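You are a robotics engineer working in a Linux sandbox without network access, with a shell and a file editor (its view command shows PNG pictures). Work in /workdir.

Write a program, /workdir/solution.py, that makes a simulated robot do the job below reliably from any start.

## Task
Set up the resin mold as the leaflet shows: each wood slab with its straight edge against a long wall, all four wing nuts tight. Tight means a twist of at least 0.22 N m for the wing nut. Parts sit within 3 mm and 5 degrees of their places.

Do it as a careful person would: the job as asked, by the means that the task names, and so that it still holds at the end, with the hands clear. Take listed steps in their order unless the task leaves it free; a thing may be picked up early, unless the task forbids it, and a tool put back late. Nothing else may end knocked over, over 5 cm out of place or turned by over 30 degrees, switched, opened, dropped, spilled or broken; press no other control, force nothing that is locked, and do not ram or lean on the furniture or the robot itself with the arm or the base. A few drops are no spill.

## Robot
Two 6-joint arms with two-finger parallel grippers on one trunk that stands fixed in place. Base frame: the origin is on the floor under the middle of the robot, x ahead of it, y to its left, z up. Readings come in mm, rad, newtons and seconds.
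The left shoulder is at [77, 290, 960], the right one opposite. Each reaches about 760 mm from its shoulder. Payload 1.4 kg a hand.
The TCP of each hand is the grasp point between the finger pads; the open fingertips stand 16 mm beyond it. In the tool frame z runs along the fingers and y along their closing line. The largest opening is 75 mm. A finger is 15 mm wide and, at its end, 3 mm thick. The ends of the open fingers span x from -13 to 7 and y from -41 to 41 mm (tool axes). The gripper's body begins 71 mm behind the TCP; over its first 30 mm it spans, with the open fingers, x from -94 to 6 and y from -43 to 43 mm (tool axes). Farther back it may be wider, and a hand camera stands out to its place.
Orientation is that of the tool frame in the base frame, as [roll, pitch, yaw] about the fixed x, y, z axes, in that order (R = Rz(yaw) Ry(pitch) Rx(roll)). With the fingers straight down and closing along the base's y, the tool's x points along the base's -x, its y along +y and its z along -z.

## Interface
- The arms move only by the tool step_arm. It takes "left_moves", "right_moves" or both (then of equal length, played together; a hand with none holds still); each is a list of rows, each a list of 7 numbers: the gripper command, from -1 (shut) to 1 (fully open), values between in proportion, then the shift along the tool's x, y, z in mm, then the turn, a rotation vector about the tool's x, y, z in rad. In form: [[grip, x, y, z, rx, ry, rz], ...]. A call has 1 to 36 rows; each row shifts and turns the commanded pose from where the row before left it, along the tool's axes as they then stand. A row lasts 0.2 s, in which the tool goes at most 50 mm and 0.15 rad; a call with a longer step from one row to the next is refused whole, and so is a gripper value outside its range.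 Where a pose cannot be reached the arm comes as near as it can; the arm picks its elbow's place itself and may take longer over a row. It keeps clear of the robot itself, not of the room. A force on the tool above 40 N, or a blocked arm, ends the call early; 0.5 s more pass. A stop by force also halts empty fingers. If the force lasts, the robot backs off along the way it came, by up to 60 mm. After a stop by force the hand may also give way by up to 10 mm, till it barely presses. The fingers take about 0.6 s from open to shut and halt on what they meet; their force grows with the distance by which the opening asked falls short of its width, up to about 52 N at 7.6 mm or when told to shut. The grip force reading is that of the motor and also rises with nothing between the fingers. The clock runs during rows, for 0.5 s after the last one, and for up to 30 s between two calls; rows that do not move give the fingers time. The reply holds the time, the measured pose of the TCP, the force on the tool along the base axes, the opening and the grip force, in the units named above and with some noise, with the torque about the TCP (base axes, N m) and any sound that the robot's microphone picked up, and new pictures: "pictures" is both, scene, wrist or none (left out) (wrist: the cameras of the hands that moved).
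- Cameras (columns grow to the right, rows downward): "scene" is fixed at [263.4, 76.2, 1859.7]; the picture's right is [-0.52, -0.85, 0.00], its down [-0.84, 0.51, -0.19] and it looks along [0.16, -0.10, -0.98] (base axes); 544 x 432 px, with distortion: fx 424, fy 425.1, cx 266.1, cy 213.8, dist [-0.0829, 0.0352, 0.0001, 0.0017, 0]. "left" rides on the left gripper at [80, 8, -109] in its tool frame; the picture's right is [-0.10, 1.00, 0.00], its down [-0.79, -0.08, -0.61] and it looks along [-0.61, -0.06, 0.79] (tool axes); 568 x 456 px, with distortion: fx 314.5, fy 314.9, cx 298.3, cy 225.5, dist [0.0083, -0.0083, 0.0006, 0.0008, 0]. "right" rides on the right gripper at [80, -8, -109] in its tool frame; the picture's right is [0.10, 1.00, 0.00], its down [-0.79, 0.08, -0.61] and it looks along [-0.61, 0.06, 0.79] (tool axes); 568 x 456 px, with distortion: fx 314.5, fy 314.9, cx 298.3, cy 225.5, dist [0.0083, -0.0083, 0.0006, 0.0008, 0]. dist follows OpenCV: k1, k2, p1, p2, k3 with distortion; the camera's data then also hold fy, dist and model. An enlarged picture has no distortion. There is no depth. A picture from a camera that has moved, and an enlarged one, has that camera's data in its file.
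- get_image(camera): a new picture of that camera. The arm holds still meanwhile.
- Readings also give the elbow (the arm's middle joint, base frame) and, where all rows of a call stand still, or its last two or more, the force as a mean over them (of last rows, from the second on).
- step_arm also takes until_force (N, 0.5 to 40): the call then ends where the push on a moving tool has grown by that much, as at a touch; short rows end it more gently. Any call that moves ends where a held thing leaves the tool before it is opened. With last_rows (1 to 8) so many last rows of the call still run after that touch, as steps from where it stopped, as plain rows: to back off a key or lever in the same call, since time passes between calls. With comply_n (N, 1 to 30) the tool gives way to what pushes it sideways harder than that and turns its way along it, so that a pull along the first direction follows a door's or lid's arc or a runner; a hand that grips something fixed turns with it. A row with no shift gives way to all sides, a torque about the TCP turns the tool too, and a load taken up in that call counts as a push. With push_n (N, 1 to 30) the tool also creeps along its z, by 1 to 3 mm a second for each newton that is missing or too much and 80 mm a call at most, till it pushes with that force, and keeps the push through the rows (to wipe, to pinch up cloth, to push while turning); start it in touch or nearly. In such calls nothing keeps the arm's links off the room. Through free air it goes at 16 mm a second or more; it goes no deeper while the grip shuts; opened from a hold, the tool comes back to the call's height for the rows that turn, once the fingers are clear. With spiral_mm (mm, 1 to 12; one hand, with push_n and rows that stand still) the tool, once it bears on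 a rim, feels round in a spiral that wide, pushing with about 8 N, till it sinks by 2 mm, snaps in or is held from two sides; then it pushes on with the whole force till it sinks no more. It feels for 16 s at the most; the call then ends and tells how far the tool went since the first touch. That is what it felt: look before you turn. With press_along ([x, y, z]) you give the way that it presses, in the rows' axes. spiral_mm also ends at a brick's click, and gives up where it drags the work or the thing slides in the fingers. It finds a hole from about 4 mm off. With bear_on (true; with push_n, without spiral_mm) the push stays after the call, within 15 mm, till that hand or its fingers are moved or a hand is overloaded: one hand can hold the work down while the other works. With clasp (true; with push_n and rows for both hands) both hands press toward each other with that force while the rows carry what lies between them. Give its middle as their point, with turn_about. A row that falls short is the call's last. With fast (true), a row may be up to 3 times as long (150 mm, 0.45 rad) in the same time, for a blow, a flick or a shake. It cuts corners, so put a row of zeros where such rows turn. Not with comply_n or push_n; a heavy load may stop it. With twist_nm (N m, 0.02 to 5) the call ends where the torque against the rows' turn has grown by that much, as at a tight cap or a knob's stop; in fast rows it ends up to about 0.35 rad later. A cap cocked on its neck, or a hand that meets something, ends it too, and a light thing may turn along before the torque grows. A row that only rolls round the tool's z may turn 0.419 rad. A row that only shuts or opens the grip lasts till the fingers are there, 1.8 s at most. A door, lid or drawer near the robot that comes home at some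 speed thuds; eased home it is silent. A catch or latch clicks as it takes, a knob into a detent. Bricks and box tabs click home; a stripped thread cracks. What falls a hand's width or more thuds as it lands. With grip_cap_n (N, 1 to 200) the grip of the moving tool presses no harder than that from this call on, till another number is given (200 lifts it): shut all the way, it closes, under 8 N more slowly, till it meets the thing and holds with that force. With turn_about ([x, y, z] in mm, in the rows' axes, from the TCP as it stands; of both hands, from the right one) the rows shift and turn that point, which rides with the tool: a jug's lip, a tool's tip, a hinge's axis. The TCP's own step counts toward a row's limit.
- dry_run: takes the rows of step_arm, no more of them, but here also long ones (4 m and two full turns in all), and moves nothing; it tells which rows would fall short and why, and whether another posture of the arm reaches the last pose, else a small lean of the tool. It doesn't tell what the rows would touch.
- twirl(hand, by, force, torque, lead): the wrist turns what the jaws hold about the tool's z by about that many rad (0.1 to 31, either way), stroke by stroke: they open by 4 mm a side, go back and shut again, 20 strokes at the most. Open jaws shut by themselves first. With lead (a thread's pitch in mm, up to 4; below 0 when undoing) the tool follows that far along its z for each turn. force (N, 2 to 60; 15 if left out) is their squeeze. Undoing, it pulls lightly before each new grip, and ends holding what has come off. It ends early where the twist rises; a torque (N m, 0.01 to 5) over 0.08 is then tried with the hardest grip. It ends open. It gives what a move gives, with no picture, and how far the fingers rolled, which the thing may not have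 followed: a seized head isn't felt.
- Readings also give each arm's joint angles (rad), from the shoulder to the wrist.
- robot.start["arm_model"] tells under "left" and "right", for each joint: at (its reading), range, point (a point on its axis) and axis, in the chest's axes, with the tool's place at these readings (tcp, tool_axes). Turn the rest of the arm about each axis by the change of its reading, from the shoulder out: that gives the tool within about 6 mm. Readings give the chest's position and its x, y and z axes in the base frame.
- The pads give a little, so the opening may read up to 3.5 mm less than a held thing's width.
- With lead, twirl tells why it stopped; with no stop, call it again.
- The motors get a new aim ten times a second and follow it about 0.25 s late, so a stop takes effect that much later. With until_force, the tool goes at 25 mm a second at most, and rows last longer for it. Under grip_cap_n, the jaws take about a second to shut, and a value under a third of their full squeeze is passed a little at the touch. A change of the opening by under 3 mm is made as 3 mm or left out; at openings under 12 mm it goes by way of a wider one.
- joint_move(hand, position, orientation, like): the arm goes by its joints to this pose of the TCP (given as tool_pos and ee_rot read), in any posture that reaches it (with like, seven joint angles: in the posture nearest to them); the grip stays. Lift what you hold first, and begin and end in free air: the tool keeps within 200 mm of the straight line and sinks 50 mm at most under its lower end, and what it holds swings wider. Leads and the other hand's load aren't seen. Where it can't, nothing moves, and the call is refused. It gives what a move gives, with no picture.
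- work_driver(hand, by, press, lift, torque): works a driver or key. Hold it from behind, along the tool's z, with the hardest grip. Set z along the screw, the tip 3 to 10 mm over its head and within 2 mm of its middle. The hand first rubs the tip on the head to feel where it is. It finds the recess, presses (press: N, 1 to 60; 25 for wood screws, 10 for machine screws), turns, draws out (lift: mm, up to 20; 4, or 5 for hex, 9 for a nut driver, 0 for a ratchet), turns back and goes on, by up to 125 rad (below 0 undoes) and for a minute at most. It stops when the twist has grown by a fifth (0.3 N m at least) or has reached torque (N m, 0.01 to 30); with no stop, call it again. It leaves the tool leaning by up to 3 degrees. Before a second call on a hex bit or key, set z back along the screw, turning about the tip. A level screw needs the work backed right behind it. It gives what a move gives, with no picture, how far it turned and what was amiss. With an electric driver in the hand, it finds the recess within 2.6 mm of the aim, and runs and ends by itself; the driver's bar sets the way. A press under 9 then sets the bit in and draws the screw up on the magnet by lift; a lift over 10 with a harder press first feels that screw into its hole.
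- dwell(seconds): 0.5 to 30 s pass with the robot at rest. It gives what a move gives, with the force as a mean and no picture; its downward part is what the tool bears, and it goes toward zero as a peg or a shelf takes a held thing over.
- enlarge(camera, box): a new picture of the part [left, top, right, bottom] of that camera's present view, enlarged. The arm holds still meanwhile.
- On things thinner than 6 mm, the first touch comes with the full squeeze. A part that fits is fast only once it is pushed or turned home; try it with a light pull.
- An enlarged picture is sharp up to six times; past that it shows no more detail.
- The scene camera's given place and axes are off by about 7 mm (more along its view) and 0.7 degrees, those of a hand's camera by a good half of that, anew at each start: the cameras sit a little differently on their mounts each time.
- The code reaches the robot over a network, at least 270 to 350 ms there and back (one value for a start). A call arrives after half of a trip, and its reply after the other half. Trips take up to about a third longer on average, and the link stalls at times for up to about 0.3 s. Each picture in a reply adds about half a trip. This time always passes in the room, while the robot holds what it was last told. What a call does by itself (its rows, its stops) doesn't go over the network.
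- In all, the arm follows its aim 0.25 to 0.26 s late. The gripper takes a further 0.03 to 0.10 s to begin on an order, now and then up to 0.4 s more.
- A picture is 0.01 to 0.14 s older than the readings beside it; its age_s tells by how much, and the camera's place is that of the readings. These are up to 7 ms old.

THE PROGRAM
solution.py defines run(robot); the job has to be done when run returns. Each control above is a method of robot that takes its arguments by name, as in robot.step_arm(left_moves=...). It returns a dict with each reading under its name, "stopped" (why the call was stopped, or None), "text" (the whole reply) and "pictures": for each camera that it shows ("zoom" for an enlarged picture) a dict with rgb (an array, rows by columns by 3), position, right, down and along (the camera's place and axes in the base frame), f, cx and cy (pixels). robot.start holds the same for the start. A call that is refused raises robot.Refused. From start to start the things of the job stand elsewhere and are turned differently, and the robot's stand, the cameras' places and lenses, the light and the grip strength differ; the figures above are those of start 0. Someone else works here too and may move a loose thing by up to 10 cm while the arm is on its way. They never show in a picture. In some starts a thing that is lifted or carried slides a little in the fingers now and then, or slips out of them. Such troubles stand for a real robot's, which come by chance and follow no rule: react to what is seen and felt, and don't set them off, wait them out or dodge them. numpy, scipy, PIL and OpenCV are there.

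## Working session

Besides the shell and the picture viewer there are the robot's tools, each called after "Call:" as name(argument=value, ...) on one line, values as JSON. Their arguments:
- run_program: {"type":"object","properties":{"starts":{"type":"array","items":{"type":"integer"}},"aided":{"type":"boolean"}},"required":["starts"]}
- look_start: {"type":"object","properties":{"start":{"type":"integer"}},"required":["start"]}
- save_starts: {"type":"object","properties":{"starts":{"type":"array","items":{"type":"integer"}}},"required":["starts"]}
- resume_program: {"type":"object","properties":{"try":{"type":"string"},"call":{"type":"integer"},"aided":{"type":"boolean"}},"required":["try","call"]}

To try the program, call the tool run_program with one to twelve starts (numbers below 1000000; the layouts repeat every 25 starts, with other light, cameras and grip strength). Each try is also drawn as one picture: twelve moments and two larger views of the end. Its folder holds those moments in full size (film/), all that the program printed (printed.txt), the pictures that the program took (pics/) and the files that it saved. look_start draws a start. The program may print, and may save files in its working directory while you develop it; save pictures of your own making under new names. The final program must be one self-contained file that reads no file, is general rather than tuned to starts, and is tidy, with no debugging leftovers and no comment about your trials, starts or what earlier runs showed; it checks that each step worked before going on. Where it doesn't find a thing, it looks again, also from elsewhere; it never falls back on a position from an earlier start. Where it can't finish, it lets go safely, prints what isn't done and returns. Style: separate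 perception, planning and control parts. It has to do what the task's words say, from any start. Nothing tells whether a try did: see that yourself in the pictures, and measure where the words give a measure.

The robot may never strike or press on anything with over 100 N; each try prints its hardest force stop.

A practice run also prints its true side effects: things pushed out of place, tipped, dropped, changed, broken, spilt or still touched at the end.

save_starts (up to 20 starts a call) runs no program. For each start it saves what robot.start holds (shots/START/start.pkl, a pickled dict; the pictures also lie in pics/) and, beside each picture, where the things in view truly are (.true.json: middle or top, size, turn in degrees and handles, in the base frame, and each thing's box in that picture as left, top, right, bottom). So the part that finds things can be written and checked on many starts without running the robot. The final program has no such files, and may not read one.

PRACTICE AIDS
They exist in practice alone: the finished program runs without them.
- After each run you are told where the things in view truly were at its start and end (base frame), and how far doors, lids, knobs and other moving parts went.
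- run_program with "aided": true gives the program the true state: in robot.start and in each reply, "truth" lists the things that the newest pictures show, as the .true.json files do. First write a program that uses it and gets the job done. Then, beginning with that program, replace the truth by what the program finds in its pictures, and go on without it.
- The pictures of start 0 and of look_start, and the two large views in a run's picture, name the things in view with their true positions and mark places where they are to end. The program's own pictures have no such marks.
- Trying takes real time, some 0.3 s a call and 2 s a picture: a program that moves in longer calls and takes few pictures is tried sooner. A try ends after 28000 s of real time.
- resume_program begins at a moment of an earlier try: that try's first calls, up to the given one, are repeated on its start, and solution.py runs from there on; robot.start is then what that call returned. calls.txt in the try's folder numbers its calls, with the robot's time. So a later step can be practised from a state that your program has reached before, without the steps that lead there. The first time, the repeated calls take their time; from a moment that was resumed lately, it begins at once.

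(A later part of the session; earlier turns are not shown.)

```bash
cd /workdir && cat src/g_control.py src/i_job.py
```

```text
# ======================================================================================
# Control: the arms
# ======================================================================================
STIFFNESS = np.array([80.0, 80.0, 80.0, 12.0, 10.0, 10.0])  # N m per rad
STICTION = np.array([3.5, 12.0, 7.0, 6.0, 4.5, 5.0]) / 1000  # how far a joint's aim leads it


class Mishap(Exception):
    """A step did not work out."""


class Arm:
    """One arm with its gripper and camera. Poses are true ones, as the belief has them."""

    def __init__(self, rig, name):
        self.rig, self.name, start, belief = rig, name, rig.reply, rig.world.belief
        foot = pose(position=np.add(start["chest position"], (60, 300 * SIDE[name], 0)))
        self.hand = belief.add(Hand(foot), Hand.SPREAD)
        mount = inv(self.read_pose()) @ picture_pose(start["pictures"][name])
        self.camera = belief.add(Node(self.hand, mount), spread(3.5, 0.3))
        self.note_readings()
        self.aim, self.order = self.joints, self.opening
        self.sag, self.stuck = np.zeros(6), np.zeros(6)
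        self.fingers_seen, self.load, self.parked = False, None, False

    def reading(self, what):
        return self.rig.reply[f"{self.name}_{what}"]

    def read_pose(self):
        return pose(Rotation.from_euler("xyz", self.reading("ee_rot")).as_matrix(), self.reading("tool_pos"))

    def note_readings(self):
        self.joints = arm_joints(inv(self.hand.foot) @ self.read_pose())[0]
        self.opening = self.reading("grip_width")
        self.hand.read(self.joints)

    @property
    def pose(self):
        return self.hand.pose

    def rows(self, aims, pace, turn_pace, ease):
        """Rows of step_arm that lead through the aims of the joints; eased ones keep the soft arm from swinging."""
        def steps(path):
            frames = [arm_chain(joints)[2] for joints in path]
            return [difference(inv(a) @ b, np.eye(4)) for a, b in zip(frames, frames[1:])]

        path = [self.aim]
        for aim in aims:
            for count in itertools.count(1 + int(np.abs(aim - path[-1])[1:4].max() * 300 / pace)):
                stage = np.linspace(path[-1], aim, count + 1)
                if all(norm(step[:3]) <= pace and norm(step[3:]) <= turn_pace for step in steps(stage)):
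                    break
            path.extend(stage[1:])
        if ease:
            marks = np.arange(len(path))
            progress = np.convolve(np.pad(marks, 2, "edge"), np.ones(3) / 3, "valid")
            path = np.array([np.interp(progress, marks, column) for column in np.transpose(path)]).T
        grip = float(np.clip(2 * self.order / FULL_OPENING - 1, -1, 1))
        return [[grip, *map(float, step)] for step in steps(path)]

    def drive(self, aims, pace=35.0, turn_pace=0.13, look=False, opening=None, ease=False, **options):
        """Leads the joints' aim through the given values, once the fingers are at the opening if one is given."""
        rows, self.parked = [], False
        if opening is not None:
            self.order = opening
            rows = self.rows([self.aim], pace, turn_pace, False)
        if aims:
            rows += self.rows(aims, pace, turn_pace, ease)
        for first in range(0, len(rows), 36):
            pictures = "wrist" if look and first + 36 >= len(rows) else "none"
            reply = self.rig.call("step_arm", **{self.name + "_moves": rows[first:first + 36]}, pictures=pictures, **options)
            if reply["stopped"]:
                self.aim, self.stuck = self.joints, np.zeros(6)
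                if "twist_nm" in options and "torque" in reply["stopped"]:
                    return
                raise Mishap(f"the {self.name} arm was stopped: {reply['stopped']}")
        self.aim = aims[-1] if aims else self.aim

    def lead(self, start, end):
        """By how much the aim must lead for the joints to go from start to end against friction."""
        return np.clip(self.stuck + 3 * (end - start), -STICTION, STICTION)

    def travel(self, path, learn=0.7, **options):
        """Moves freely through the joint readings of the path."""
        aims, start = [], self.joints
        for joints in path:
            self.stuck = self.lead(start, joints)
            aims.append(joints + self.sag + self.stuck)
            start = joints
        self.drive(aims, ease=True, **options)
        self.sag = self.sag + learn * (path[-1] - self.joints)

    def press(self, poses, force=(0, 0, 0), **options):
        """Leads the tool through the poses, with the aim beyond them by what gives the force, in N."""
        aims, start = [], self.joints
        for tool, push in zip(poses, np.broadcast_to(force, (len(poses), 3))):
            joints = self.hand.joints_for(tool)[0]
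            points, axes, frame = arm_chain(joints)
            self.stuck, start = self.lead(start, joints), joints
            aims.append(joints + self.sag + self.stuck + np.cross(axes, frame[:3, 3] - points) @ push / 1000 / STIFFNESS)
        self.drive(aims, **options)

    def relax(self, **options):
        """Brings the aim back to where the tool is, so that it stops pressing."""
        self.stuck = np.zeros(6)
        self.drive([self.joints + self.sag], **options)

    def line(self, start, end, step=25.0):
        """Joint readings along the straight way between two poses."""
        way = difference(end, start)
        count = max(1, int(np.ceil(max(norm(way[:3]) / step, norm(way[3:]) / 0.12))))
        return [self.hand.joints_for(blend(start, end, (i + 1) / count))[0] for i in range(count)]

    def move(self, *targets, **options):
        """Moves freely along straight ways through the poses."""
        starts = (self.pose, *targets)
        self.travel([joints for a, b in zip(starts, targets) for joints in self.line(a, b)], **options)

    def miss(self, target):
        return difference(target, self.pose)

    def settle(self, target, across=0.8, along=1.5, tries=4, turn=0.012):
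        """Corrects till the tool is within so many mm of the pose, sideways and in height."""
        for _ in range(tries):
            miss = self.miss(target)
            if norm(miss[:2]) < across and abs(miss[2]) < along and norm(miss[3:]) < turn:
                break
            self.move(target, learn=0.5)

    def set_opening(self, opening):
        self.drive([], opening=opening)

    @property
    def twist(self):
        """The torque against a clockwise turn of the hanging tool, in N m."""
        return self.reading("ft_torque")[2]

    def carrying(self, frame):
        """The tool's pose that puts what it holds at the frame."""
        return frame @ inv(self.load.state)

    def points(self):
        """Points all over the hand and what it holds, in the tool's axes."""
        points = hand_points(round(max(self.order, self.opening)))
        if self.load is None:
            return points
        return np.vstack([points, apply(self.load.state, np.vstack([self.load.shape.sole, self.load.shape.sole * 0.4]))])

    def screens(self):
        """What of the hand hides things from its camera."""
        return [(self.pose, hand_solids(round(self.opening)), 1.5 if self.fingers_seen else 7.0)]

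    def calibrate_camera(self, sight):
        """Finds where the camera sits, from the open fingertips in its picture."""
        belief = self.rig.world.belief
        before = belief.save()
        tips = [Body(FingerShape(side), self.hand, pose(position=(0, side * self.opening / 2, 0))) for side in (-1, 1)]
        fit(belief, sight.views, self.camera, tips, reaches=(20, 12, 6, 3, 2.5))
        self.fingers_seen = min(tip.support for tip in tips) > 0.85
        if not self.fingers_seen:
            belief.restore(before)

    def body_screens(self):
        """What of the arm hides things from other cameras."""
        points = apply(self.hand.true_foot, arm_chain(self.joints)[0])
        joints = [points[0] - 150 * UP, *points[1:5], apply(self.pose, (-30, 0, -70)), self.camera.pose[:3, 3]]
        links = [Solid(np.vstack([a + box(*[(-42, 42)] * 3), b + box(*[(-42, 42)] * 3)])) for a, b in zip(joints, joints[1:])]
        return [(np.eye(4), links, 0.0), (self.pose, hand_solids(round(self.opening)), 5.0)]


class Rig:
    """The robot with its two arms and three cameras."""

    def __init__(self, robot, world):
        self.robot, self.world, self.reply = robot, world, robot.start
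        self.arms = [Arm(self, name) for name in SIDE]
        self.scene_camera = world.belief.add(Node(None, picture_pose(robot.start["pictures"]["scene"])), spread(8, 0.6))

    def call(self, control, **arguments):
        try:
            reply = getattr(self.robot, control)(**arguments)
        except self.robot.Refused as refusal:
            raise Mishap(f"{control} was refused: {refusal}") from refusal
        if "left_tool_pos" in reply:
            self.reply = reply
            for arm in self.arms:
                arm.note_readings()
        return reply

    def picture(self, camera):
        return View(self.call("get_image", camera=camera)["pictures"][camera])

    def enlarged(self, camera, view, centre, times):
        """An enlarged picture round a pixel of the camera's whole view."""
        size = view.size / times
        corner = np.clip(centre - size / 2, 0, view.size - size)
        box_ = [int(value) for value in (*corner, *(corner + size))]
        return View(self.robot.enlarge(camera=camera, box=box_)["pictures"]["zoom"])

    def scene_sight(self, area=None, grain=1.1):
        """The scene camera's picture, with enlarged ones of about grain mm a pixel that cover the points of the area."""
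        view = self.picture("scene")
        screens = [screen for arm in self.arms for screen in arm.body_screens()]
        sight = Sight(self.scene_camera, [view], lambda: list(screens))
        if area is None:
            return sight
        local = apply(inv(self.scene_camera.pose), area)
        times = np.clip(np.median(local[:, 2]) / view.focal[0] / grain, 1.5, 6)
        pixels = view.project(local)
        pixels, size = pixels[view.shows(pixels, 0)], view.size / times
        while len(pixels) > 0.02 * len(area):
            corner = pixels[pixels[:, 1].argmin()]
            band = pixels[pixels[:, 1] < corner[1] + size[1] - 6]
            centre = np.array([band[:, 0].min(), corner[1]]) - 3 + size / 2
            sight.views.append(self.enlarged("scene", view, centre, times))
            pixels = pixels[(np.abs(pixels - centre) > size / 2 - 2).any(axis=1)]
        return sight

    def hand_sight(self, arm, close_up=None, times=3.0):
        """The picture that came with the arm's last move, or a new one, and an enlarged one round a point."""
        picture = self.reply["pictures"].get(arm.name)
        views = [View(picture) if picture else self.picture(arm.name)]
        if close_up is not None:
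            views.append(self.enlarged(arm.name, views[0], views[0].project(apply(inv(arm.camera.pose), close_up)), times))
        self.world.belief.forget(arm.hand, Hand.PLAY_SPREAD, Hand.PLAY)
        arm.hand.state = arm.hand.state * (np.arange(len(arm.hand.state)) < Hand.PLAY.start)
        return Sight(arm.camera, views, arm.screens)



# ======================================================================================
# The job
# ======================================================================================
SLAB_GAP = 14.0  # room for a finger between a slab and its wall
ENTRY = {LONG_WALL: STUD_TOP - PLATE_TOP, SHORT_WALL: WALL_HEIGHT, WALNUT: WALL_HEIGHT, MAPLE: WALL_HEIGHT,
         BAR: STUD_TOP - PLATE_TOP - WALL_HEIGHT, NUT: STUD_TOP - BAR_TOP}
MOST_TRIES = 8


class Job(Handler):
    """The leaflet's steps in their order."""

    def __init__(self, robot):
        super().__init__(robot)
        self.home, self.done = None, 0

    def steps(self):
        yield "finding the parts", self.explore
        yield "the near long wall", functools.partial(self.mount, LONG_WALL, NEAR_WALL)
        yield "the far long wall", functools.partial(self.mount, LONG_WALL, FAR_WALL)
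        for place in SHORT_WALL_PLACES:
            yield "a short wall", functools.partial(self.mount, SHORT_WALL, place)
        for shape, place in SLAB_PLACES.items():
            yield f"the {shape.name}", functools.partial(self.mount, shape, slid(place, 0, SLAB_GAP, 0))
            yield f"the {shape.name} against its wall", functools.partial(self.close_gap, shape)
        for place in BAR_PLACES:
            yield "a clamp bar", functools.partial(self.mount, BAR, place)
        for place in NUT_PLACES:
            yield "a wing nut", functools.partial(self.fasten, place)
        yield "putting the mold back", lambda: self.move_base(self.home)

    def explore(self):
        sight = self.survey()
        if self.base.parent is None:
            self.search(BASE)
        if self.base.parent is None:
            raise Mishap("the base was not found")
        self.calibrate()
        self.world.find_outline(sight)
        self.world.find_leaflet(sight)
        self.home = self.base.pose

    # ---- making room ----
    def berth(self):
        """Where the base is to be while parts are fitted."""
        berth = near_berth(self.world, self.base.pose[1, 3])
        return self.base.pose if berth is None else berth

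    def move_base(self, goal):
        """Slides the base to the goal, once nothing lies in its way."""
        for _ in range(8):
            if norm(difference(goal, self.base.pose) * [1, 1, 0, 0, 0, 100]) < 14:
                return
            if self.world.lost():
                self.survey()
            zone = swept_zone(self.base.pose, goal)
            in_the_way = in_zone(self.world, zone)
            if in_the_way:
                self.carry_off(in_the_way, zone)
            else:
                self.tow(goal)
        raise Mishap("the base did not get to its place")

    def carry_off(self, bodies, zone):
        plan = self.pick(bodies, [], [zone])
        if plan is not None:
            self.set_down(plan.arm, plan.place)

    def make_way(self, body):
        """Does something about a part that no hand can take: moves what is too near it, or pulls it nearer."""
        world, zone = self.world, surround(body.shape, body.pose, 45)
        for other in in_zone(world, zone):
            if (other is not body and holds(self.arms, Relief(world, [other]), body.pose, grasps(body.shape))
                    and plan_transfer(world, self.arms, other, [], [zone])):
                return self.carry_off([other], zone)
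        boxed_in = holds(self.arms, Relief(world, world.group(self.base)), body.pose, grasps(body.shape))
        berth = plan_retreat(world, self.arms, body) if boxed_in else None
        return self.rake(body) if berth is None else self.tow(berth)

    # ---- the steps ----
    def pick(self, bodies, goals, zones, arms=None):
        """Takes the part that is best carried toward a goal and returns the plan; or makes way for one and returns None."""
        plans = [plan_transfer(self.world, self.arms, body, goals, zones, arms) for body in bodies]
        plan = cheapest([(plan.cost, plan) for plan in plans if plan])
        if plan is not None:
            log('plan', plan.body.shape.name, plan.arm.name, plan.final, plan.cost, plan.body.pose[:2, 3], plan.place[:2, 3])
            self.take(plan.arm, plan.body, plan.grasp)
        elif any(holds(self.arms, Relief(self.world), body.pose, grasps(body.shape)) for body in bodies):
            raise Mishap(f"there is no room to put the {bodies[0].shape.name} down")
        else:
            self.make_way(min(bodies, key=lambda body: body.pose[0, 3]))
        return plan

    def fetch(self, shape, places, arms=None):
        """Gets a part into a hand that can bring it to one of the places on the base; returns the plan and that place."""
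        for _ in range(6):
            if not self.world.loose(shape):
                self.search(shape)
            if not self.world.loose(shape):
                raise Mishap(f"no loose {shape.name} was found")
            goals = [self.base.pose @ place for place in places]
            plan = self.pick(self.world.loose(shape), goals, [swept_zone(self.base.pose, self.berth())], arms)
            if plan is not None and plan.final:
                return plan, next(place for place, goal in zip(places, goals) if goal is plan.place)
            if plan is not None:
                self.set_down(plan.arm, plan.place)
        raise Mishap(f"no way was found to bring a {shape.name}")

    def mount(self, shape, place):
        if self.world.mounted(LONG_WALL) and norm(difference(self.berth(), self.base.pose) * [1, 0, 0, 0, 0, 100]) > 40:
            self.move_base(self.berth())
        plan, local = self.fetch(shape, [place @ flat(0, 0, 0, turn) for turn in np.arange(0, 6, shape.period)])
        self.insert(plan.arm, local, ENTRY[shape])
        self.leave_mounted(plan.arm, local, release_opening(plan.grasp))

    def close_gap(self, shape):
        slab, x = self.world.mounted(shape)[0], 0.0
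        for _ in range(4):
            self.nudge(slab, x)
            off = self.offset(slab, SLAB_PLACES[shape])
            if off[1] + abs(off[5]) * shape.length / 2 < 1.6:
                return
            x = 40 * np.sign(off[5]) * (abs(off[5]) > 0.004)
        raise Mishap(f"the {shape.name} does not lie against its wall")

    def fasten(self, place):
        """Puts a nut on the stud unless one is there, and turns it till it is tight."""
        if screwing_strain(self.arms, self.base.pose) > 1.3:
            self.move_base(screwing_berth(self.world, self.arms))
        stud = self.base.pose @ place
        arm = min(self.arms, key=lambda arm: plan_strokes(arm.hand, stud)[0])
        middle = plan_strokes(arm.hand, stud)[1]
        nut = next((nut for nut in self.world.mounted(NUT) if norm(self.offset(nut, place)[:2]) < 20), None)
        if nut is None:
            nut = self.start_nut(arm, place, middle + np.pi / 2)
        else:
            arm.order = ROUND_WINGS
            self.go_over(arm, self.round_hub(nut, middle), 30)
            self.watch_nut(arm, nut)
            if nut.support < 0.5:
                self.world.lose(nut)
                raise Mishap("the nut is no longer on its stud")
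            self.lower(arm, self.round_hub(nut, self.along_wings(nut, middle)), NUT.top + 5)
        self.screw(arm, nut, middle)
        self.let_go(arm, ROUND_WINGS)
        self.rise(arm)
        self.watch_nut(arm, nut)
        if self.offset(nut, place)[2] > 2.5:
            raise Mishap("the nut is not down on its bar")

    def start_nut(self, arm, place, yaw):
        """Brings a nut onto the stud's tip, with the tool at this yaw, and keeps hold of it."""
        nut = self.fetch(NUT, [place @ flat(0, 0, 0, yaw + turn) for turn in (0, np.pi)], [arm])[0].body
        local = place @ flat(0, 0, 0, yaw + yaw_of(pose(DOWN) @ nut.state))
        self.insert(arm, local, ENTRY[NUT])
        self.world.attach(nut, self.base, raised(local, self.offset(nut, local)[2]), spread([0.2, 0.2, 0.7], [0.3, 0.3, 3]))
        arm.load = None
        return nut

    def persist(self, step):
        """Tries a step till it works; tells whether it did."""
        for attempt in range(MOST_TRIES):
            try:
                if attempt:
                    self.free_hands()
                step()
                return True
            except Mishap as mishap:
                log('MISHAP', mishap)
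        return False

    def withdraw(self):
        self.free_hands()
        for arm in self.arms:
            self.park(arm)

    def work(self):
        steps = list(self.steps())
        while self.done < len(steps):
            checkpoint(self, '%02d' % self.done); log('STEP', self.done, steps[self.done][0])
            if not self.persist(steps[self.done][1]):
                print("Not done:", ", ".join(name for name, _ in steps[self.done:]))
                break
            self.done += 1
        self.persist(self.withdraw)


def run(robot):
    Job(robot).work()
```

```bash
cd /workdir && cat src/h_handling.py
```

```text
# ======================================================================================
# Control: looking, taking, carrying and fitting
# ======================================================================================
IN_HAND = spread([1.5, 0.5, 1.5], [0.7, 2.0, 0.7])
CREEP = spread([0.8, 0.1, 0.8], [0.15, 1.0, 0.15])
SLIP = spread([7, 0.5, 5], [1, 8, 1])
PUSHED = on_plane(30, 8)
QUICK = dict(pace=46, turn_pace=0.143)
ROLLING = dict(fast=True, pace=15, turn_pace=0.3)
THREAD_PITCH = 1.25
TIGHT = 0.6  # N m as read: well over the twist that is asked for, with the wrist's friction on top
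ROUND_WINGS = 54.0  # the opening at which the fingers pass the wings


class Handler:
    """The skills that the job is made of."""

    def __init__(self, robot):
        self.world = World()
        self.rig = Rig(robot, self.world)
        self.arms, self.base = self.rig.arms, self.world.base

    # ---- looking ----
    def look(self, arm, doubts=None, wide=False, close_up=None):
        """Updates the map from the hand's camera; looks once more if little agrees, as the arm may have swung."""
        world, doubts = self.world, dict(doubts or {})
        if arm.load is not None:
            world.belief.loosen(arm.load, CREEP)
            doubts[arm.load] = SLIP
        before = world.belief.save()
        for again in (False, True):
            if again:
                world.belief.restore(before)
                self.rig.call("dwell", seconds=0.5)
            sight = self.rig.hand_sight(arm, close_up)
            if not arm.fingers_seen and arm.load is None and arm.opening > 40:
                arm.calibrate_camera(sight)
                before = world.belief.save()
            world.update(sight, doubts, wide)
            log_look(self, arm, sight)
            seen, share = world.agreement()
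            if share > 0.6 or seen < 30:
                break
        if share > 0.5:
            missing = world.drop_missing()
            if missing: log('  MISSING', [b.shape.name for b in missing])
            world.discover(sight, {body.shape for body in missing})
        return sight

    def survey(self):
        """Parks the arms and searches the scene camera's pictures for what is lost."""
        world, rig = self.world, self.rig
        for arm in self.arms:
            self.park(arm)
        if world.outline is None:
            world.find_outline(rig.scene_sight())
        area = np.array([(x, y, world.level + 10) for x in range(230, 800, 20) for y in range(-560, 740, 20)])
        sight = rig.scene_sight(area[world.on_table(area) > 25])
        if world.known():
            world.update(sight, {self.base: PUSHED})
            world.drop_missing()
        world.discover(sight)
        world.refine(sight)
        log('survey', 'lost', [b.shape.name for b in world.lost()])
        return sight

    def search(self, shape):
        """Looks for a lost part: with the scene camera, then all over the table with those of the hands."""
        count = len(self.world.lost(shape))
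        self.survey()
        for arm in self.arms:
            for tool in lookouts(arm.hand):
                if len(self.world.lost(shape)) < count:
                    return
                arm.order = FULL_OPENING
                self.go_over(arm, tool, 0)
                self.world.discover(self.look(arm), [shape], least=0.62)

    def calibrate(self):
        """Looks at the parts from several postures of each arm, which tells how its readings are off."""
        centre = self.base.pose[:3, 3]
        for arm in self.arms:
            for count, (back, aside, height, lean, roll) in enumerate(
                    [(170, 40, 220, 12, 0), (170, 270, 220, 10, 0), (130, 170, 140, 5, 75), (150, 120, 140, 5, -75),
                     (120, 20, 130, 22, 20)]):
                point = centre + [-back, SIDE[arm.name] * aside, height]
                tool = drawn_in(arm.hand, hanging(arm.hand, point, rad(lean), rad(roll)))
                arm.travel([arm.hand.joints_for(tool)[0]], look=True, **QUICK)
                sight = self.look(arm, wide=count < 2)
                if count < 2:
                    self.world.discover(sight)
            self.park(arm)

    # ---- moving ----
    def park(self, arm):
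        if not arm.parked:
            tool = parking_pose(arm.hand, self.rig.scene_camera.pose[:3, 3])
            arm.travel(route(arm.hand, Relief(self.world), arm.points(), tool), **QUICK)
            arm.parked = True

    def go_over(self, arm, tool, least):
        """Brings the hand, clear of everything, to at least so many mm over a pose."""
        for other in self.arms:
            if other is not arm:
                self.park(other)
        relief, points = Relief(self.world), arm.points()
        above = hover(arm.hand, relief, points, tool, least)
        if above is None:
            raise Mishap("there is no room over the place")
        arm.travel(route(arm.hand, relief, points, above), look=True, **({} if arm.load else QUICK))

    def rise(self, arm, least=30):
        """Lifts the hand till it is clear of everything."""
        start = arm.pose
        aboves = [hover(arm.hand, Relief(self.world), arm.points(), start, least),
                  *(drawn_in(arm.hand, raised(start, height)) for height in (90, 60, 30)), raised(start, 30)]
        above = next(above for above in aboves if above is not None)
        arm.move(raised(start, 0.6 * (above - start)[2, 3]), above, pace=20, look=True)

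    def lower(self, arm, tool, height):
        """Brings the fingertips down from so high over a pose, between things."""
        over = raised(tool, height)
        arm.move(over, pace=20)
        arm.settle(over, 1.5, 3.0, 2)
        arm.move(tool, pace=10, learn=0)
        if arm.miss(tool)[2] < -2.5:
            arm.move(raised(tool, max(-4, arm.miss(tool)[2] / 2)), pace=10, learn=0)
        log('  lower', deg6(arm.miss(tool)))
        if arm.miss(tool)[2] < -5:
            raise Mishap("the fingers did not get down")

    # ---- taking and letting go ----
    def sight_part(self, arm, body, tool, opening):
        """Looks at a part from over a pose of the tool, and returns that pose as the part is then seen."""
        world, expected, arm.order = self.world, body.pose, opening
        self.go_over(arm, tool, 40)
        watched = self.base if body.parent is self.base else body
        world.belief.loosen(watched, on_plane(2, 2))
        sight = self.look(arm, {watched: PUSHED}, close_up=body.pose[:3, 3] if body.shape is NUT else None)
        if watched is body and body.parent is not None and not world.confirms(body, 0.68 if body.shape is NUT else 0.5):
            world.find_again(sight, body)
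        if body.parent is None or norm(body.pose[:3, 3] - expected[:3, 3]) > 15 or abs(
                wrap(yaw_of(body.pose) - yaw_of(expected))) > 0.3:
            raise Mishap(f"the {body.shape.name} is not where it was")
        return body.pose @ inv(expected) @ tool

    def take(self, arm, body, grasp):
        self.lower(arm, self.sight_part(arm, body, body.pose @ grasp.tool, grasp.opening), body.shape.top)
        arm.set_opening(0)
        log('  shut', arm.opening, grasp.width)
        rough = body.shape is NUT and not grasp.exact
        if arm.opening < 1.2 or (abs(arm.opening + 1 - grasp.width) > 5 and not rough):
            self.world.belief.loosen(body, on_plane(4, 10))
            raise Mishap(f"the fingers did not close on the {body.shape.name}")
        local, seen = inv(grasp.tool), inv(arm.pose) @ body.pose
        local = nudged(local, difference(seen, local) * [1, 0, 1, 0, 1, 0])
        self.world.attach(body, arm.hand, local, IN_HAND)
        arm.load = body
        self.rise(arm)
        self.check_load(arm)
        log('  held', deg6(difference(body.state, local)))

    def check_load(self, arm, doubts=None):
        if arm.opening < 1.2:
            raise Mishap(f"the {arm.load.shape.name} slipped from the fingers")
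        self.look(arm, doubts)

    def let_go(self, arm, opening):
        arm.relax()
        arm.set_opening(opening)
        arm.load = None

    def set_down(self, arm, place):
        body = arm.load
        self.go_over(arm, arm.carrying(place), 20)
        self.check_load(arm)
        arm.move(arm.carrying(raised(place, 5)), pace=15)
        for force in (2, 4):
            arm.press([arm.carrying(place)], (0, 0, -force), pace=4)
            if (body.pose - place)[2, 3] < 2.5:
                break
        log('  down', deg6(difference(body.pose, place)))
        frame = body.pose
        self.let_go(arm, 52 if body.shape is NUT else arm.opening + 16)
        self.world.lay(body, frame, 2, 1.5)
        self.rise(arm)
        sight = self.look(arm, {body: on_plane(6, 4)})
        if body.shape is NUT and body.parent is not None and not self.world.confirms(body, 0.75):
            self.world.find_again(sight, body)

    def rake(self, body):
        """Pulls a part that is out of reach nearer."""
        plan = plan_rake(self.world, self.arms, body)
        if plan is None:
            raise Mishap(f"the {body.shape.name} is out of reach")
        arm, start, end = plan
        way = (end - start)[:3, 3]
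        start = self.sight_part(arm, body, start, 50)
        self.lower(arm, start, body.shape.top)
        arm.press([shifted(start, way * share) for share in np.linspace(0.1, 1, 10)], way / norm(way), pace=12)
        moved = (arm.pose - start)[:3, 3] * [1, 1, 0]
        arm.move(shifted(arm.pose, -way / norm(way) * (6 + body.shape.height)), pace=15, learn=0)
        self.world.lay(body, shifted(body.pose, moved * max(0, 1 - 10 / norm(moved))), 12, 10)
        self.rise(arm, 60)
        self.look(arm, {body: PUSHED})
        log('  raked', moved, body.support)

    def put_away(self, arm):
        """Sets what the hand holds down on the nearest free piece of table."""
        relief, fingers = Relief(self.world), hand_points(round(min(FULL_OPENING, arm.opening + 16)))
        options = [(strain(arm.hand, arm.carrying(place)) + norm(difference(place, arm.load.pose) * np.repeat([0.01, 1], 3)), place)
                   for place in free_places(self.world, relief, arm.load.shape)
                   if relief.clearance(apply(arm.carrying(place), fingers), 4) > 1]
        place = cheapest(options)
        if place is None:
            raise Mishap(f"there is no place to put the {arm.load.shape.name} down")
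        self.set_down(arm, place)

    def free_hands(self):
        """After a mishap: puts down what is still held, and lifts the hands clear."""
        for arm in self.arms:
            if arm.load is not None and arm.opening < 1.2:
                log('  ALERT dropped', arm.load.shape.name, arm.load.pose[:3, 3])
                self.world.lose(arm.load)
                arm.load = None
            if arm.load is not None:
                arm.relax()
                self.rise(arm, 15)
                self.put_away(arm)
            elif not arm.parked:
                self.let_go(arm, min(FULL_OPENING, arm.opening + 8))
                self.rise(arm, 0)

    # ---- fitting ----
    def offset(self, body, local):
        """How a part lies against a place on the base, in the place's axes."""
        return difference(inv(self.base.pose @ local) @ body.pose, np.eye(4))

    def line_up(self, arm, local, height):
        """Brings what the hand holds to just over a place on the base, by sight."""
        self.go_over(arm, arm.carrying(self.base.pose @ local), height + 12)
        self.world.belief.loosen(self.base, on_plane(1, 0.5))
        self.check_load(arm, {self.base: PUSHED})
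        if not self.world.confirms(self.base, 0.5):
            raise Mishap("the base is not where it was")
        for _ in range(4):
            arm.move(arm.carrying(self.base.pose @ raised(local, height)), pace=10, learn=0.5, look=True)
            self.check_load(arm)
            off = self.offset(arm.load, raised(local, height))
            log('  line', deg6(off))
            if norm(off[:2]) < 1.4 and abs(off[2]) < 3 and norm(off[3:]) < 0.012:
                break

    def work_in(self, arm, local, entry, force=2.5):
        """Bears lightly on the rim and circles ever wider till the part sinks in; the aim makes up for any drift."""
        place, bias = self.base.pose @ raised(local, entry), np.zeros(6)
        angles = np.linspace(0, 4 * np.pi, 13)
        circling = np.c_[np.cos(angles), np.sin(angles), np.zeros((13, 3)), rad(0.3) * np.sin(1.5 * angles)]
        circling *= np.minimum(1, 3 * np.sin(angles / 4))[:, None]
        for radius in (1.5, 2, 2.5, 3, 3.5, 4, 5):
            twists = bias + radius * circling - [0, 0, 3, 0, 0, 0]
            arm.press([arm.carrying(nudged(place, twist)) for twist in twists], (0, 0, -force))
            off = difference(arm.load.pose, place)
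            log('  work', deg6(self.offset(arm.load, raised(local, entry))))
            if off[2] < (-3.5 if arm.load.shape is NUT else -5):
                return True
            bias -= off * [1, 1, 0, 0, 0, 0.5]
        return False

    def push_home(self, arm, local):
        body, place = arm.load, self.base.pose @ local
        for force in (2, 5, 8):
            heights = [*np.arange(self.offset(body, local)[2] - 3, 0, -4), 0, 0, 0]
            arm.press([arm.carrying(place @ flat(0, 0, z, 0.006 * (-1) ** i)) for i, z in enumerate(heights)], (0, 0, -force))
            log('  home', deg6(self.offset(body, local)))
            if self.offset(body, local)[2] < 2.5:
                return True
        return False

    def insert(self, arm, local, entry):
        """Brings what the hand holds into its place, which it enters from so many mm above."""
        for _ in range(2):
            self.line_up(arm, local, entry + 4)
            if self.work_in(arm, local, entry) and (arm.load.shape is NUT or self.push_home(arm, local)):
                return
            arm.relax()
            self.rise(arm, 10)
        raise Mishap(f"the {arm.load.shape.name} did not go in")

    def leave_mounted(self, arm, local, opening):
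        body = arm.load
        self.let_go(arm, opening)
        play = on_plane(2, 1) if body.shape in SLAB_PLACES else on_plane(0.5, 0.3)
        for other in self.world.mounted():
            self.world.belief.loosen(other, on_plane(0.25, 0.1))
        self.world.attach(body, self.base, local, play)
        self.world.belief.loosen(self.base, on_plane(1.5, 0.5))
        self.rise(arm)
        self.look(arm, {self.base: on_plane(6, 3)})
        log('  mounted', body.shape.name, deg6(self.offset(body, local)), body.seen, body.support)

    def nudge(self, slab, x):
        """Pushes a slab against its wall with the shut fingers."""
        plan = plan_nudge(self.world, self.arms, slab, x)
        if plan is None:
            raise Mishap(f"there is no room beside the {slab.shape.name}")
        arm, start, end = plan
        way = (end - start)[:3, 3]
        start = self.sight_part(arm, slab, start, 0)
        self.lower(arm, start, WALL_HEIGHT)
        arm.press([shifted(start, way * share) for share in (0.2, 0.4, 0.6, 0.8, 0.9, 1, 1)], 2.5 * way / norm(way))
        log('  nudge', deg6(arm.miss(shifted(start, way))))
        arm.press([shifted(start, way - 9 * way / norm(way))], pace=8)
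        self.world.attach(slab, self.base, slid(SLAB_PLACES[slab.shape], 0, 1, 0), on_plane(2.5, 1.2))
        self.world.belief.loosen(self.base, on_plane(1.5, 0.5))
        self.rise(arm, 50)
        self.look(arm, {slab: on_plane(6, 2)})
        log('  nudged', deg6(self.offset(slab, SLAB_PLACES[slab.shape])), slab.seen, slab.support)

    def tow(self, goal):
        """Slides the base over the table to the goal, holding a part that is mounted on it."""
        world, base = self.world, self.base
        plan = plan_tow(world, self.arms, goal)
        if plan is None:
            raise Mishap("the base is out of reach")
        arm, handle, grasp = plan
        self.lower(arm, self.sight_part(arm, handle, handle.pose @ grasp.tool, grasp.opening), handle.shape.top)
        arm.set_opening(0)
        grip, effort = inv(base.pose) @ arm.pose, 3.0 + len(world.mounted()) / 2
        try:
            for _ in range(14):
                start, end = arm.pose, goal @ grip
                way = (end - start)[:3, 3] * [1, 1, 0]
                log('  tow', way[:2], effort, deg6(arm.miss(end))[2:])
                if norm(way) < 6:
                    break
                start, share = raised(start, (end - start)[2, 3]), min(1, 60 / norm(way))
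                arm.press([blend(start, end, share * i / 8) for i in range(1, 9)], effort * way / norm(way), pace=15)
                lag = (blend(start, end, share) - arm.pose)[:3, 3] @ way / norm(way)
                effort = np.clip(effort + 0.12 * lag, 2, 25)
        finally:
            world.lay(base, arm.pose @ inv(grip), 5, 2)
        self.let_go(arm, grasp.width + 10)
        self.rise(arm)
        self.look(arm, {base: PUSHED}, wide=True)
        log('  towed', deg6(difference(base.pose, goal)))

    # ---- screwing ----
    def round_hub(self, nut, yaw):
        """The tool's pose round the hub of a nut that is on its stud, at a yaw in the base's axes."""
        x, y, z = nut.state[:3, 3]
        return self.base.pose @ flat(x, y, max(z, BAR_TOP) + Grasp.TIP_HEIGHTS[NUT] + FINGERTIP, yaw) @ pose(DOWN)

    def tool_yaw(self, arm, middle):
        return middle + wrap(yaw_of(inv(self.base.pose) @ arm.pose @ pose(DOWN)) - middle)

    def along_wings(self, nut, middle):
        """The yaw at which a stroke round the middle one starts, with the fingers along the wings."""
        return middle + 0.3 + wrap(yaw_of(nut.state) - middle - 0.3, np.pi)

    def stroke(self, arm, nut, middle):
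        """Grips the hub and turns it to a quarter turn past the middle yaw; tells whether the nut came tight."""
        first, last, bearing = self.tool_yaw(arm, middle), middle - np.pi / 2, (0, 0, -1.5)
        speed = ROLLING if nut.state[2, 3] > BAR_TOP + 1.2 else dict(pace=15, turn_pace=0.14)
        yaws = np.linspace(first, last, 2 + int(abs(first - last) / 0.27))
        arm.press([self.round_hub(nut, yaw) for yaw in yaws[1:]], bearing, opening=0, twist_nm=0.3, **speed)
        if not 10 < arm.opening < 24:
            raise Mishap("the fingers are not on the nut's hub")
        yaw = self.tool_yaw(arm, middle)
        while yaw > last + 0.1 and arm.twist < TIGHT:
            yaw = max(last, yaw - 0.18)
            arm.press([self.round_hub(nut, yaw)], bearing, turn_pace=0.1)
            log('    twist', np.degrees(yaw - self.tool_yaw(arm, middle)), arm.twist * 100)
        turn = self.tool_yaw(arm, middle) - first
        nut.state = nut.state @ flat(0, 0, THREAD_PITCH * turn / (2 * np.pi), turn)
        log('  stroke', nut.state[2, 3] - BAR_TOP, np.degrees(turn), arm.opening, deg6(arm.miss(self.round_hub(nut, yaw)))[:3], arm.twist * 100)
        return arm.twist >= TIGHT

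    def screw(self, arm, nut, middle):
        """Runs the nut between the fingers down its stud in half turns, till it is tight."""
        for count in range(30):
            if self.stroke(arm, nut, middle):
                return
            look, yaws = count % 4 == 0, np.linspace(self.tool_yaw(arm, middle), self.along_wings(nut, middle), 10)
            arm.travel([arm.hand.joints_for(self.round_hub(nut, yaw))[0] for yaw in yaws[1:]], opening=ROUND_WINGS,
                       look=look, fast=True, pace=20, turn_pace=0.41)
            if look:
                self.watch_nut(arm, nut)
            start = self.round_hub(nut, self.along_wings(nut, middle))
            arm.settle(start, 2.0, 1.5, 2, turn=0.1)
            if norm(arm.miss(start)[:3]) > 6:
                raise Mishap("the fingers did not get back round the nut")
        raise Mishap("the nut does not come tight")

    def watch_nut(self, arm, nut):
        """Sees how the wings of a nut on its stud stand, and how far down it is."""
        world, before = self.world, nut.state
        world.belief.loosen(self.base, on_plane(0.5, 0.2))
        sight = self.look(arm, {self.base: on_plane(8, 3)}, close_up=nut.pose[:3, 3])
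        world.align_wings(sight, nut)
        world.belief.loosen(nut, spread([0, 0, 0.7], [0, 0, 5]))
        world.refine(sight, (4, 2.5))
        log('  nut seen', nut.state[2, 3] - BAR_TOP, deg6(difference(nut.state, before)), nut.seen, nut.support)
```

```bash
cd /workdir && cat /tmp/f1.py; cat dev/ed.py dev/dbg.py dev/x11.py dev/full.py dev/cp.py dev/sum.sh dev/res.sh; ls runs | tail -20
```

```text
# offline: find the fallen parts in the last survey of the drop runs
class R: pass
exec(open('/workdir/dev/cp.py').read())
REC=R();REC.n=0
import re
def log(*a): print(*a)
def log_look(*a): pass
run=sys.argv[1];C=calls(run)
marks_=[int(l.split()[0]) for l in open(f'/workdir/runs/{run}/log.txt') if 'survey' in l]
def sight_at(J,n):
    i=n
    while C[i][0]=='enlarge': i-=1
    j=i
    while 'left_tool_pos' not in C[j][2]: j-=1
    J.rig.reply=decode(C[j][2])
    for a in J.arms: a.note_readings()
    screens=[s for a in J.arms for s in a.body_screens()]
    return Sight(J.rig.scene_camera,[View(list(decode(C[k][2])['pictures'].values())[0]) for k in range(i,n+1)],lambda:list(screens))
J=Job(Tape(run,0));J.explore();W=J.world
for b in W.bodies[1:]: W.lose(b);b.fallen=True
s=sight_at(J,marks_[int(sys.argv[2])]);t=time.time();print('----')
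W.discover(s,least=.6);W.refine(s);print(time.time()-t,[b.shape.name for b in W.lost()])
for b in W.known(): print(b.shape.name,b.shape is b.shape.kind,b.pose[:3,3],np.degrees(yaw_of(b.pose)).round(),'%.0f %.2f'%(b.seen,b.support))
sheet([marks(W,s,v,2) for v in s.views[1:]],3,.5,'a')
ims=[]
for b in W.known():
    if b.shape is not b.shape.kind:
        v=W.sharpest(s,b);p=v.project(apply(inv(s.camera.pose),b.pose[:3,3]));k=2 if b.shape.kind is not NUT else 10
        im=marks(W,s,v,k,[b]);ims.append(cv2.getRectSubPix(im,(500,500),tuple(map(float,p*k))))
if ims: sheet(ims,4,.8,'b')
def sub(f,a,b,n=1):
    f='/workdir/src/'+[x for x in __import__('os').listdir('/workdir/src') if x.startswith(f)][0]
    s=open(f).read();assert s.count(a)==n,(f,a,s.count(a));open(f,'w').write(s.replace(a,b))
def between(f,a,b,new):
    f='/workdir/src/'+[x for x in __import__('os').listdir('/workdir/src') if x.startswith(f)][0]
    s=open(f).read();assert s.count(a)==1,(f,a,s.count(a));i=s.index(a);j=s.index(b,i+1) if b else len(s);open(f,'w').write(s[:i]+new+s[j:])
import pickle,time,traceback,io,os
np.set_printoptions(precision=1,suppress=True,linewidth=200)
LOGF=open('log.txt','w');REC=None
def log(*a):
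    print('%3d'%(REC.n if REC else 0),*['%.1f'%x if isinstance(x,float) else x for x in a],file=LOGF,flush=True)
class Recorder:
    """keeps all replies so that the program can be replayed offline"""
    def __init__(s,robot,n=0):
        global REC
        REC=s;s.r=robot;s.start=robot.start;s.Refused=robot.Refused;s.f=open('calls.pkl','wb');s.n=n;s.keep('start',{},robot.start)
    def keep(s,name,k,reply):
        d=dict(reply);d['pictures']={c:{**p,'rgb':cv2.imencode('.png',p['rgb'])[1]} for c,p in reply.get('pictures',{}).items()}
        pickle.dump((name,k,d),s.f);s.f.flush()
    def __getattr__(s,name):
        def f(**k):
            r=getattr(s.r,name)(**k);s.n+=1;s.keep(name,k,r)
            t=r.get('text','')
            for line in t.split('\n'):
                if any(w in line.lower() for w in ('sound','thud','click','short','slip','stopp')): log('   text:',line[:200])
            return r
        return f
def deg6(t): return np.asarray(t)*[1,1,1,57.3,57.3,57.3]
def log_look(H,arm,sight):
    W=H.world
    log('   look',arm.name[0],'%.0f %.2f'%W.agreement(),' '.join('%s %.0f %.2f'%(b.shape.name[:3],b.seen,b.support) for b in W.bodies if b.seen and b.support<.7))
    os.makedirs('ov',exist_ok=True);ims=[]
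    for v in sight.views:
        im=cv2.resize(v.rgb.astype(np.uint8),None,fx=2,fy=2,interpolation=cv2.INTER_CUBIC)
        for b in W.known():
            T=inv(arm.camera.pose)@b.pose;P=apply(T,b.shape.edges(inv(T)[:3,3])[0]);P=P[P[:,2]>20]
            for p in v.project(P)[::2]: cv2.circle(im,(int(round(p[0]*2+.5)),int(round(p[1]*2+.5))),1,(255,0,0) if b is arm.load else (255,255,0),-1)
        ims.append(cv2.resize(im,(1136,912)))
    cv2.imwrite('ov/%03d.jpg'%REC.n,np.hstack(ims)[:,:,::-1],[1,80])
class Pick(pickle.Pickler):
    def persistent_id(s,o):
        if isinstance(o,Recorder): return 'REC'
        if isinstance(o,type) and globals().get(o.__name__) is o: return o.__name__
        if isinstance(o,Shape): return [k for k,v in globals().items() if v is o][0]
class Unpick(pickle.Unpickler):
    def persistent_load(s,k): return globals()[k]
def checkpoint(H,name):
    Pick(open('cp_%s.pkl'%name,'wb')).dump((REC.n,H));log('checkpoint',name)
def restore(robot,path):
    R=Recorder(robot);n,H=Unpick(open(path,'rb')).load();R.n=n;H.rig.reply={**robot.start};return H
class TapeThenLive:
    """recorded replies up to a call, then the live robot"""
    def __init__(s,robot,run,first,last):
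        s.r=robot;s.Refused=robot.Refused;s.i=first;s.last=last;s.c={};f=open('/workdir/runs/%s/calls.pkl'%run,'rb')
        for i in range(last+1):
            x=pickle.load(f)
            if i>=first: s.c[i]=x
        s.start=s.decode(s.c[first][2])
    def decode(s,d): return {**d,'pictures':{c:{**p,'rgb':cv2.imdecode(p['rgb'],1)} for c,p in d.get('pictures',{}).items()}}
    def __getattr__(s,name):
        def f(**k):
            s.i+=1
            if s.i>s.last: return getattr(s.r,name)(**k)
            assert s.c[s.i][0]==name;return s.decode(s.c[s.i][2])
        return f
def restore_to(robot,run,cp,call):
    p='/workdir/runs/%s/cp_%s.pkl'%(run,cp);n=Unpick(open(p,'rb')).load()[0]
    return restore(TapeThenLive(robot,run,n,call),p)
# drop experiment: how do parts land?
def run(robot):
    J=Job(Recorder(robot));J.explore();W=J.world;rng=np.random.default_rng(int(abs(robot.start['left_tool_pos'][0])*10))
    call=J.rig.call;state={'k':None}
    def patched(control,**k):
        if state['k'] is not None and control=='step_arm':
            key=[x for x in k if x.endswith('_moves')][0];n=state['k'];k[key]=[r if i<n else [1.0,*r[1:]] for i,r in enumerate(k[key][:n+2])];state['k']=None
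        return call(control,**k)
    J.rig.call=patched
    for i,shape in enumerate([SHORT_WALL,NUT,NUT,SHORT_WALL,LONG_WALL,NUT,BAR,NUT,SHORT_WALL,NUT,LONG_WALL,NUT,BAR,SHORT_WALL,NUT,NUT]):
        try:
            plans=[p for b in W.loose(shape) if (p:=plan_transfer(W,J.arms,b,[],[surround(shape,b.pose,70)]))]
            if not plans: continue
            p=plans[rng.integers(len(plans))];arm=p.arm;J.take(arm,p.body,p.grasp)
            h=rng.uniform(10,70);tool=drawn_in(arm.hand,raised(arm.carrying(p.place),h+35))
            path=route(arm.hand,Relief(W),arm.points(),tool)
            state['k']=int(rng.integers(2,6));arm.travel(path);arm.aim=arm.joints;arm.order=75.;z=arm.load.pose[2,3]-740;xy=arm.load.pose[:2,3]
            W.lose(arm.load);arm.load=None;J.rise(arm,50);sight=J.look(arm);n=len(W.lost(shape));J.survey()
            print('drop',shape.name,'h %.0f'%z,xy,'found' if len(W.lost(shape))<n else 'NOT FOUND')
        except Mishap as m: print('mishap',m);J.rig.call=call;J.free_hands();J.rig.call=patched
    J.withdraw()
def run(robot):
    try: Job(Recorder(robot)).work()
    except SystemExit: pass
# offline: load a checkpoint
exec(open('/workdir/dev/core.py').read())
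import os;os.chdir('/tmp')
exec(open('/workdir/dev/dbg.py').read())
os.chdir('/workdir')
def load(run,cp): return Unpick(open('/workdir/runs/%s/cp_%s.pkl'%(run,cp),'rb')).load()[1]
def calls(run):
    f=open('/workdir/runs/%s/calls.pkl'%run,'rb');out=[]
    while True:
        try: out.append(pickle.load(f))
        except EOFError: return out
def decode(d): return {**d,'pictures':{c:{**p,'rgb':cv2.imdecode(p['rgb'],1)} for c,p in d.get('pictures',{}).items()}}
class Tape:
    Refused=KeyError
    def __init__(s,run,n,first=0): s.c=calls(run);s.i=n-first;s.start=decode(s.c[s.i][2])
    def __getattr__(s,name):
        def f(**k):
            s.i+=1;n,kk,d=s.c[s.i];assert n==name,(n,name);return decode(d)
        return f
def replay(run,cp,first=0):
    global LOGF
    os.chdir('/tmp');p='/workdir/runs/%s/cp_%s.pkl'%(run,cp);n=Unpick(open(p,'rb')).load()[0]
    return restore(Tape(run,n,first),p)
def marks(W,sight,v,k=4,bodies=None):
    im=cv2.resize(v.rgb.astype(np.uint8),None,fx=k,fy=k,interpolation=cv2.INTER_CUBIC);lens=sight.camera.pose
    zoom=v.focal[0]/sight.views[0].focal[0]
    for b in bodies or W.known():
        e=find_edges(v,lens,b,W.blockers(sight,b),np.ceil(2.5*zoom))
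        if e is None: continue
        P,ac,fo,me,w=e;px=v.project(apply(inv(lens)@b.pose,P));er=(px*ac).sum(1,keepdims=True)-fo
        ok=((abs(er)<.6+.5*zoom)&(me>.04)).any(1)
        for p,o in zip(px,ok): cv2.circle(im,(int(round(p[0]*k+(k-1)/2)),int(round(p[1]*k+(k-1)/2))),2,(0,255,0) if o else (255,0,0),-1)
    return im
#!/bin/bash
# sum.sh RUN...: the unusual lines of the logs
for r in "$@"; do echo "== $r"; grep -E "MISHAP|MISSING|text:|raked|survey|Trace|ALERT" /workdir/runs/$r/log.txt | grep -v -E "torque grew|text: stopped" | cut -c1-130
awk '/ work /{w++} / home /{h++} / line /{l++} / plan /{p++} / stroke /{s++} END{print "work",w,"home",h,"line",l,"plans",p,"strokes",s}' /workdir/runs/$r/log.txt; done
#!/bin/bash
# res.sh RUN CHECKPOINT: builds a solution that goes on from a checkpoint
cd /workdir; cat > dev/_res.py <<EOF
def run(robot):
    try: restore(robot,'/workdir/runs/$1/cp_$2.pkl').work()
    except SystemExit: pass
EOF
python dev/mk.py dbg.py _res.py; grep "checkpoint $2" runs/$1/log.txt
019_start2
020_start3
020_start8
021_start8
022_start1
022_start12
022_start14
022_start8
023_start26
023_start33
023_start37
023_start38
023_start39
023_start41
023_start44
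023_start46
024_start0
024_start13
024_start3
024_start5
```

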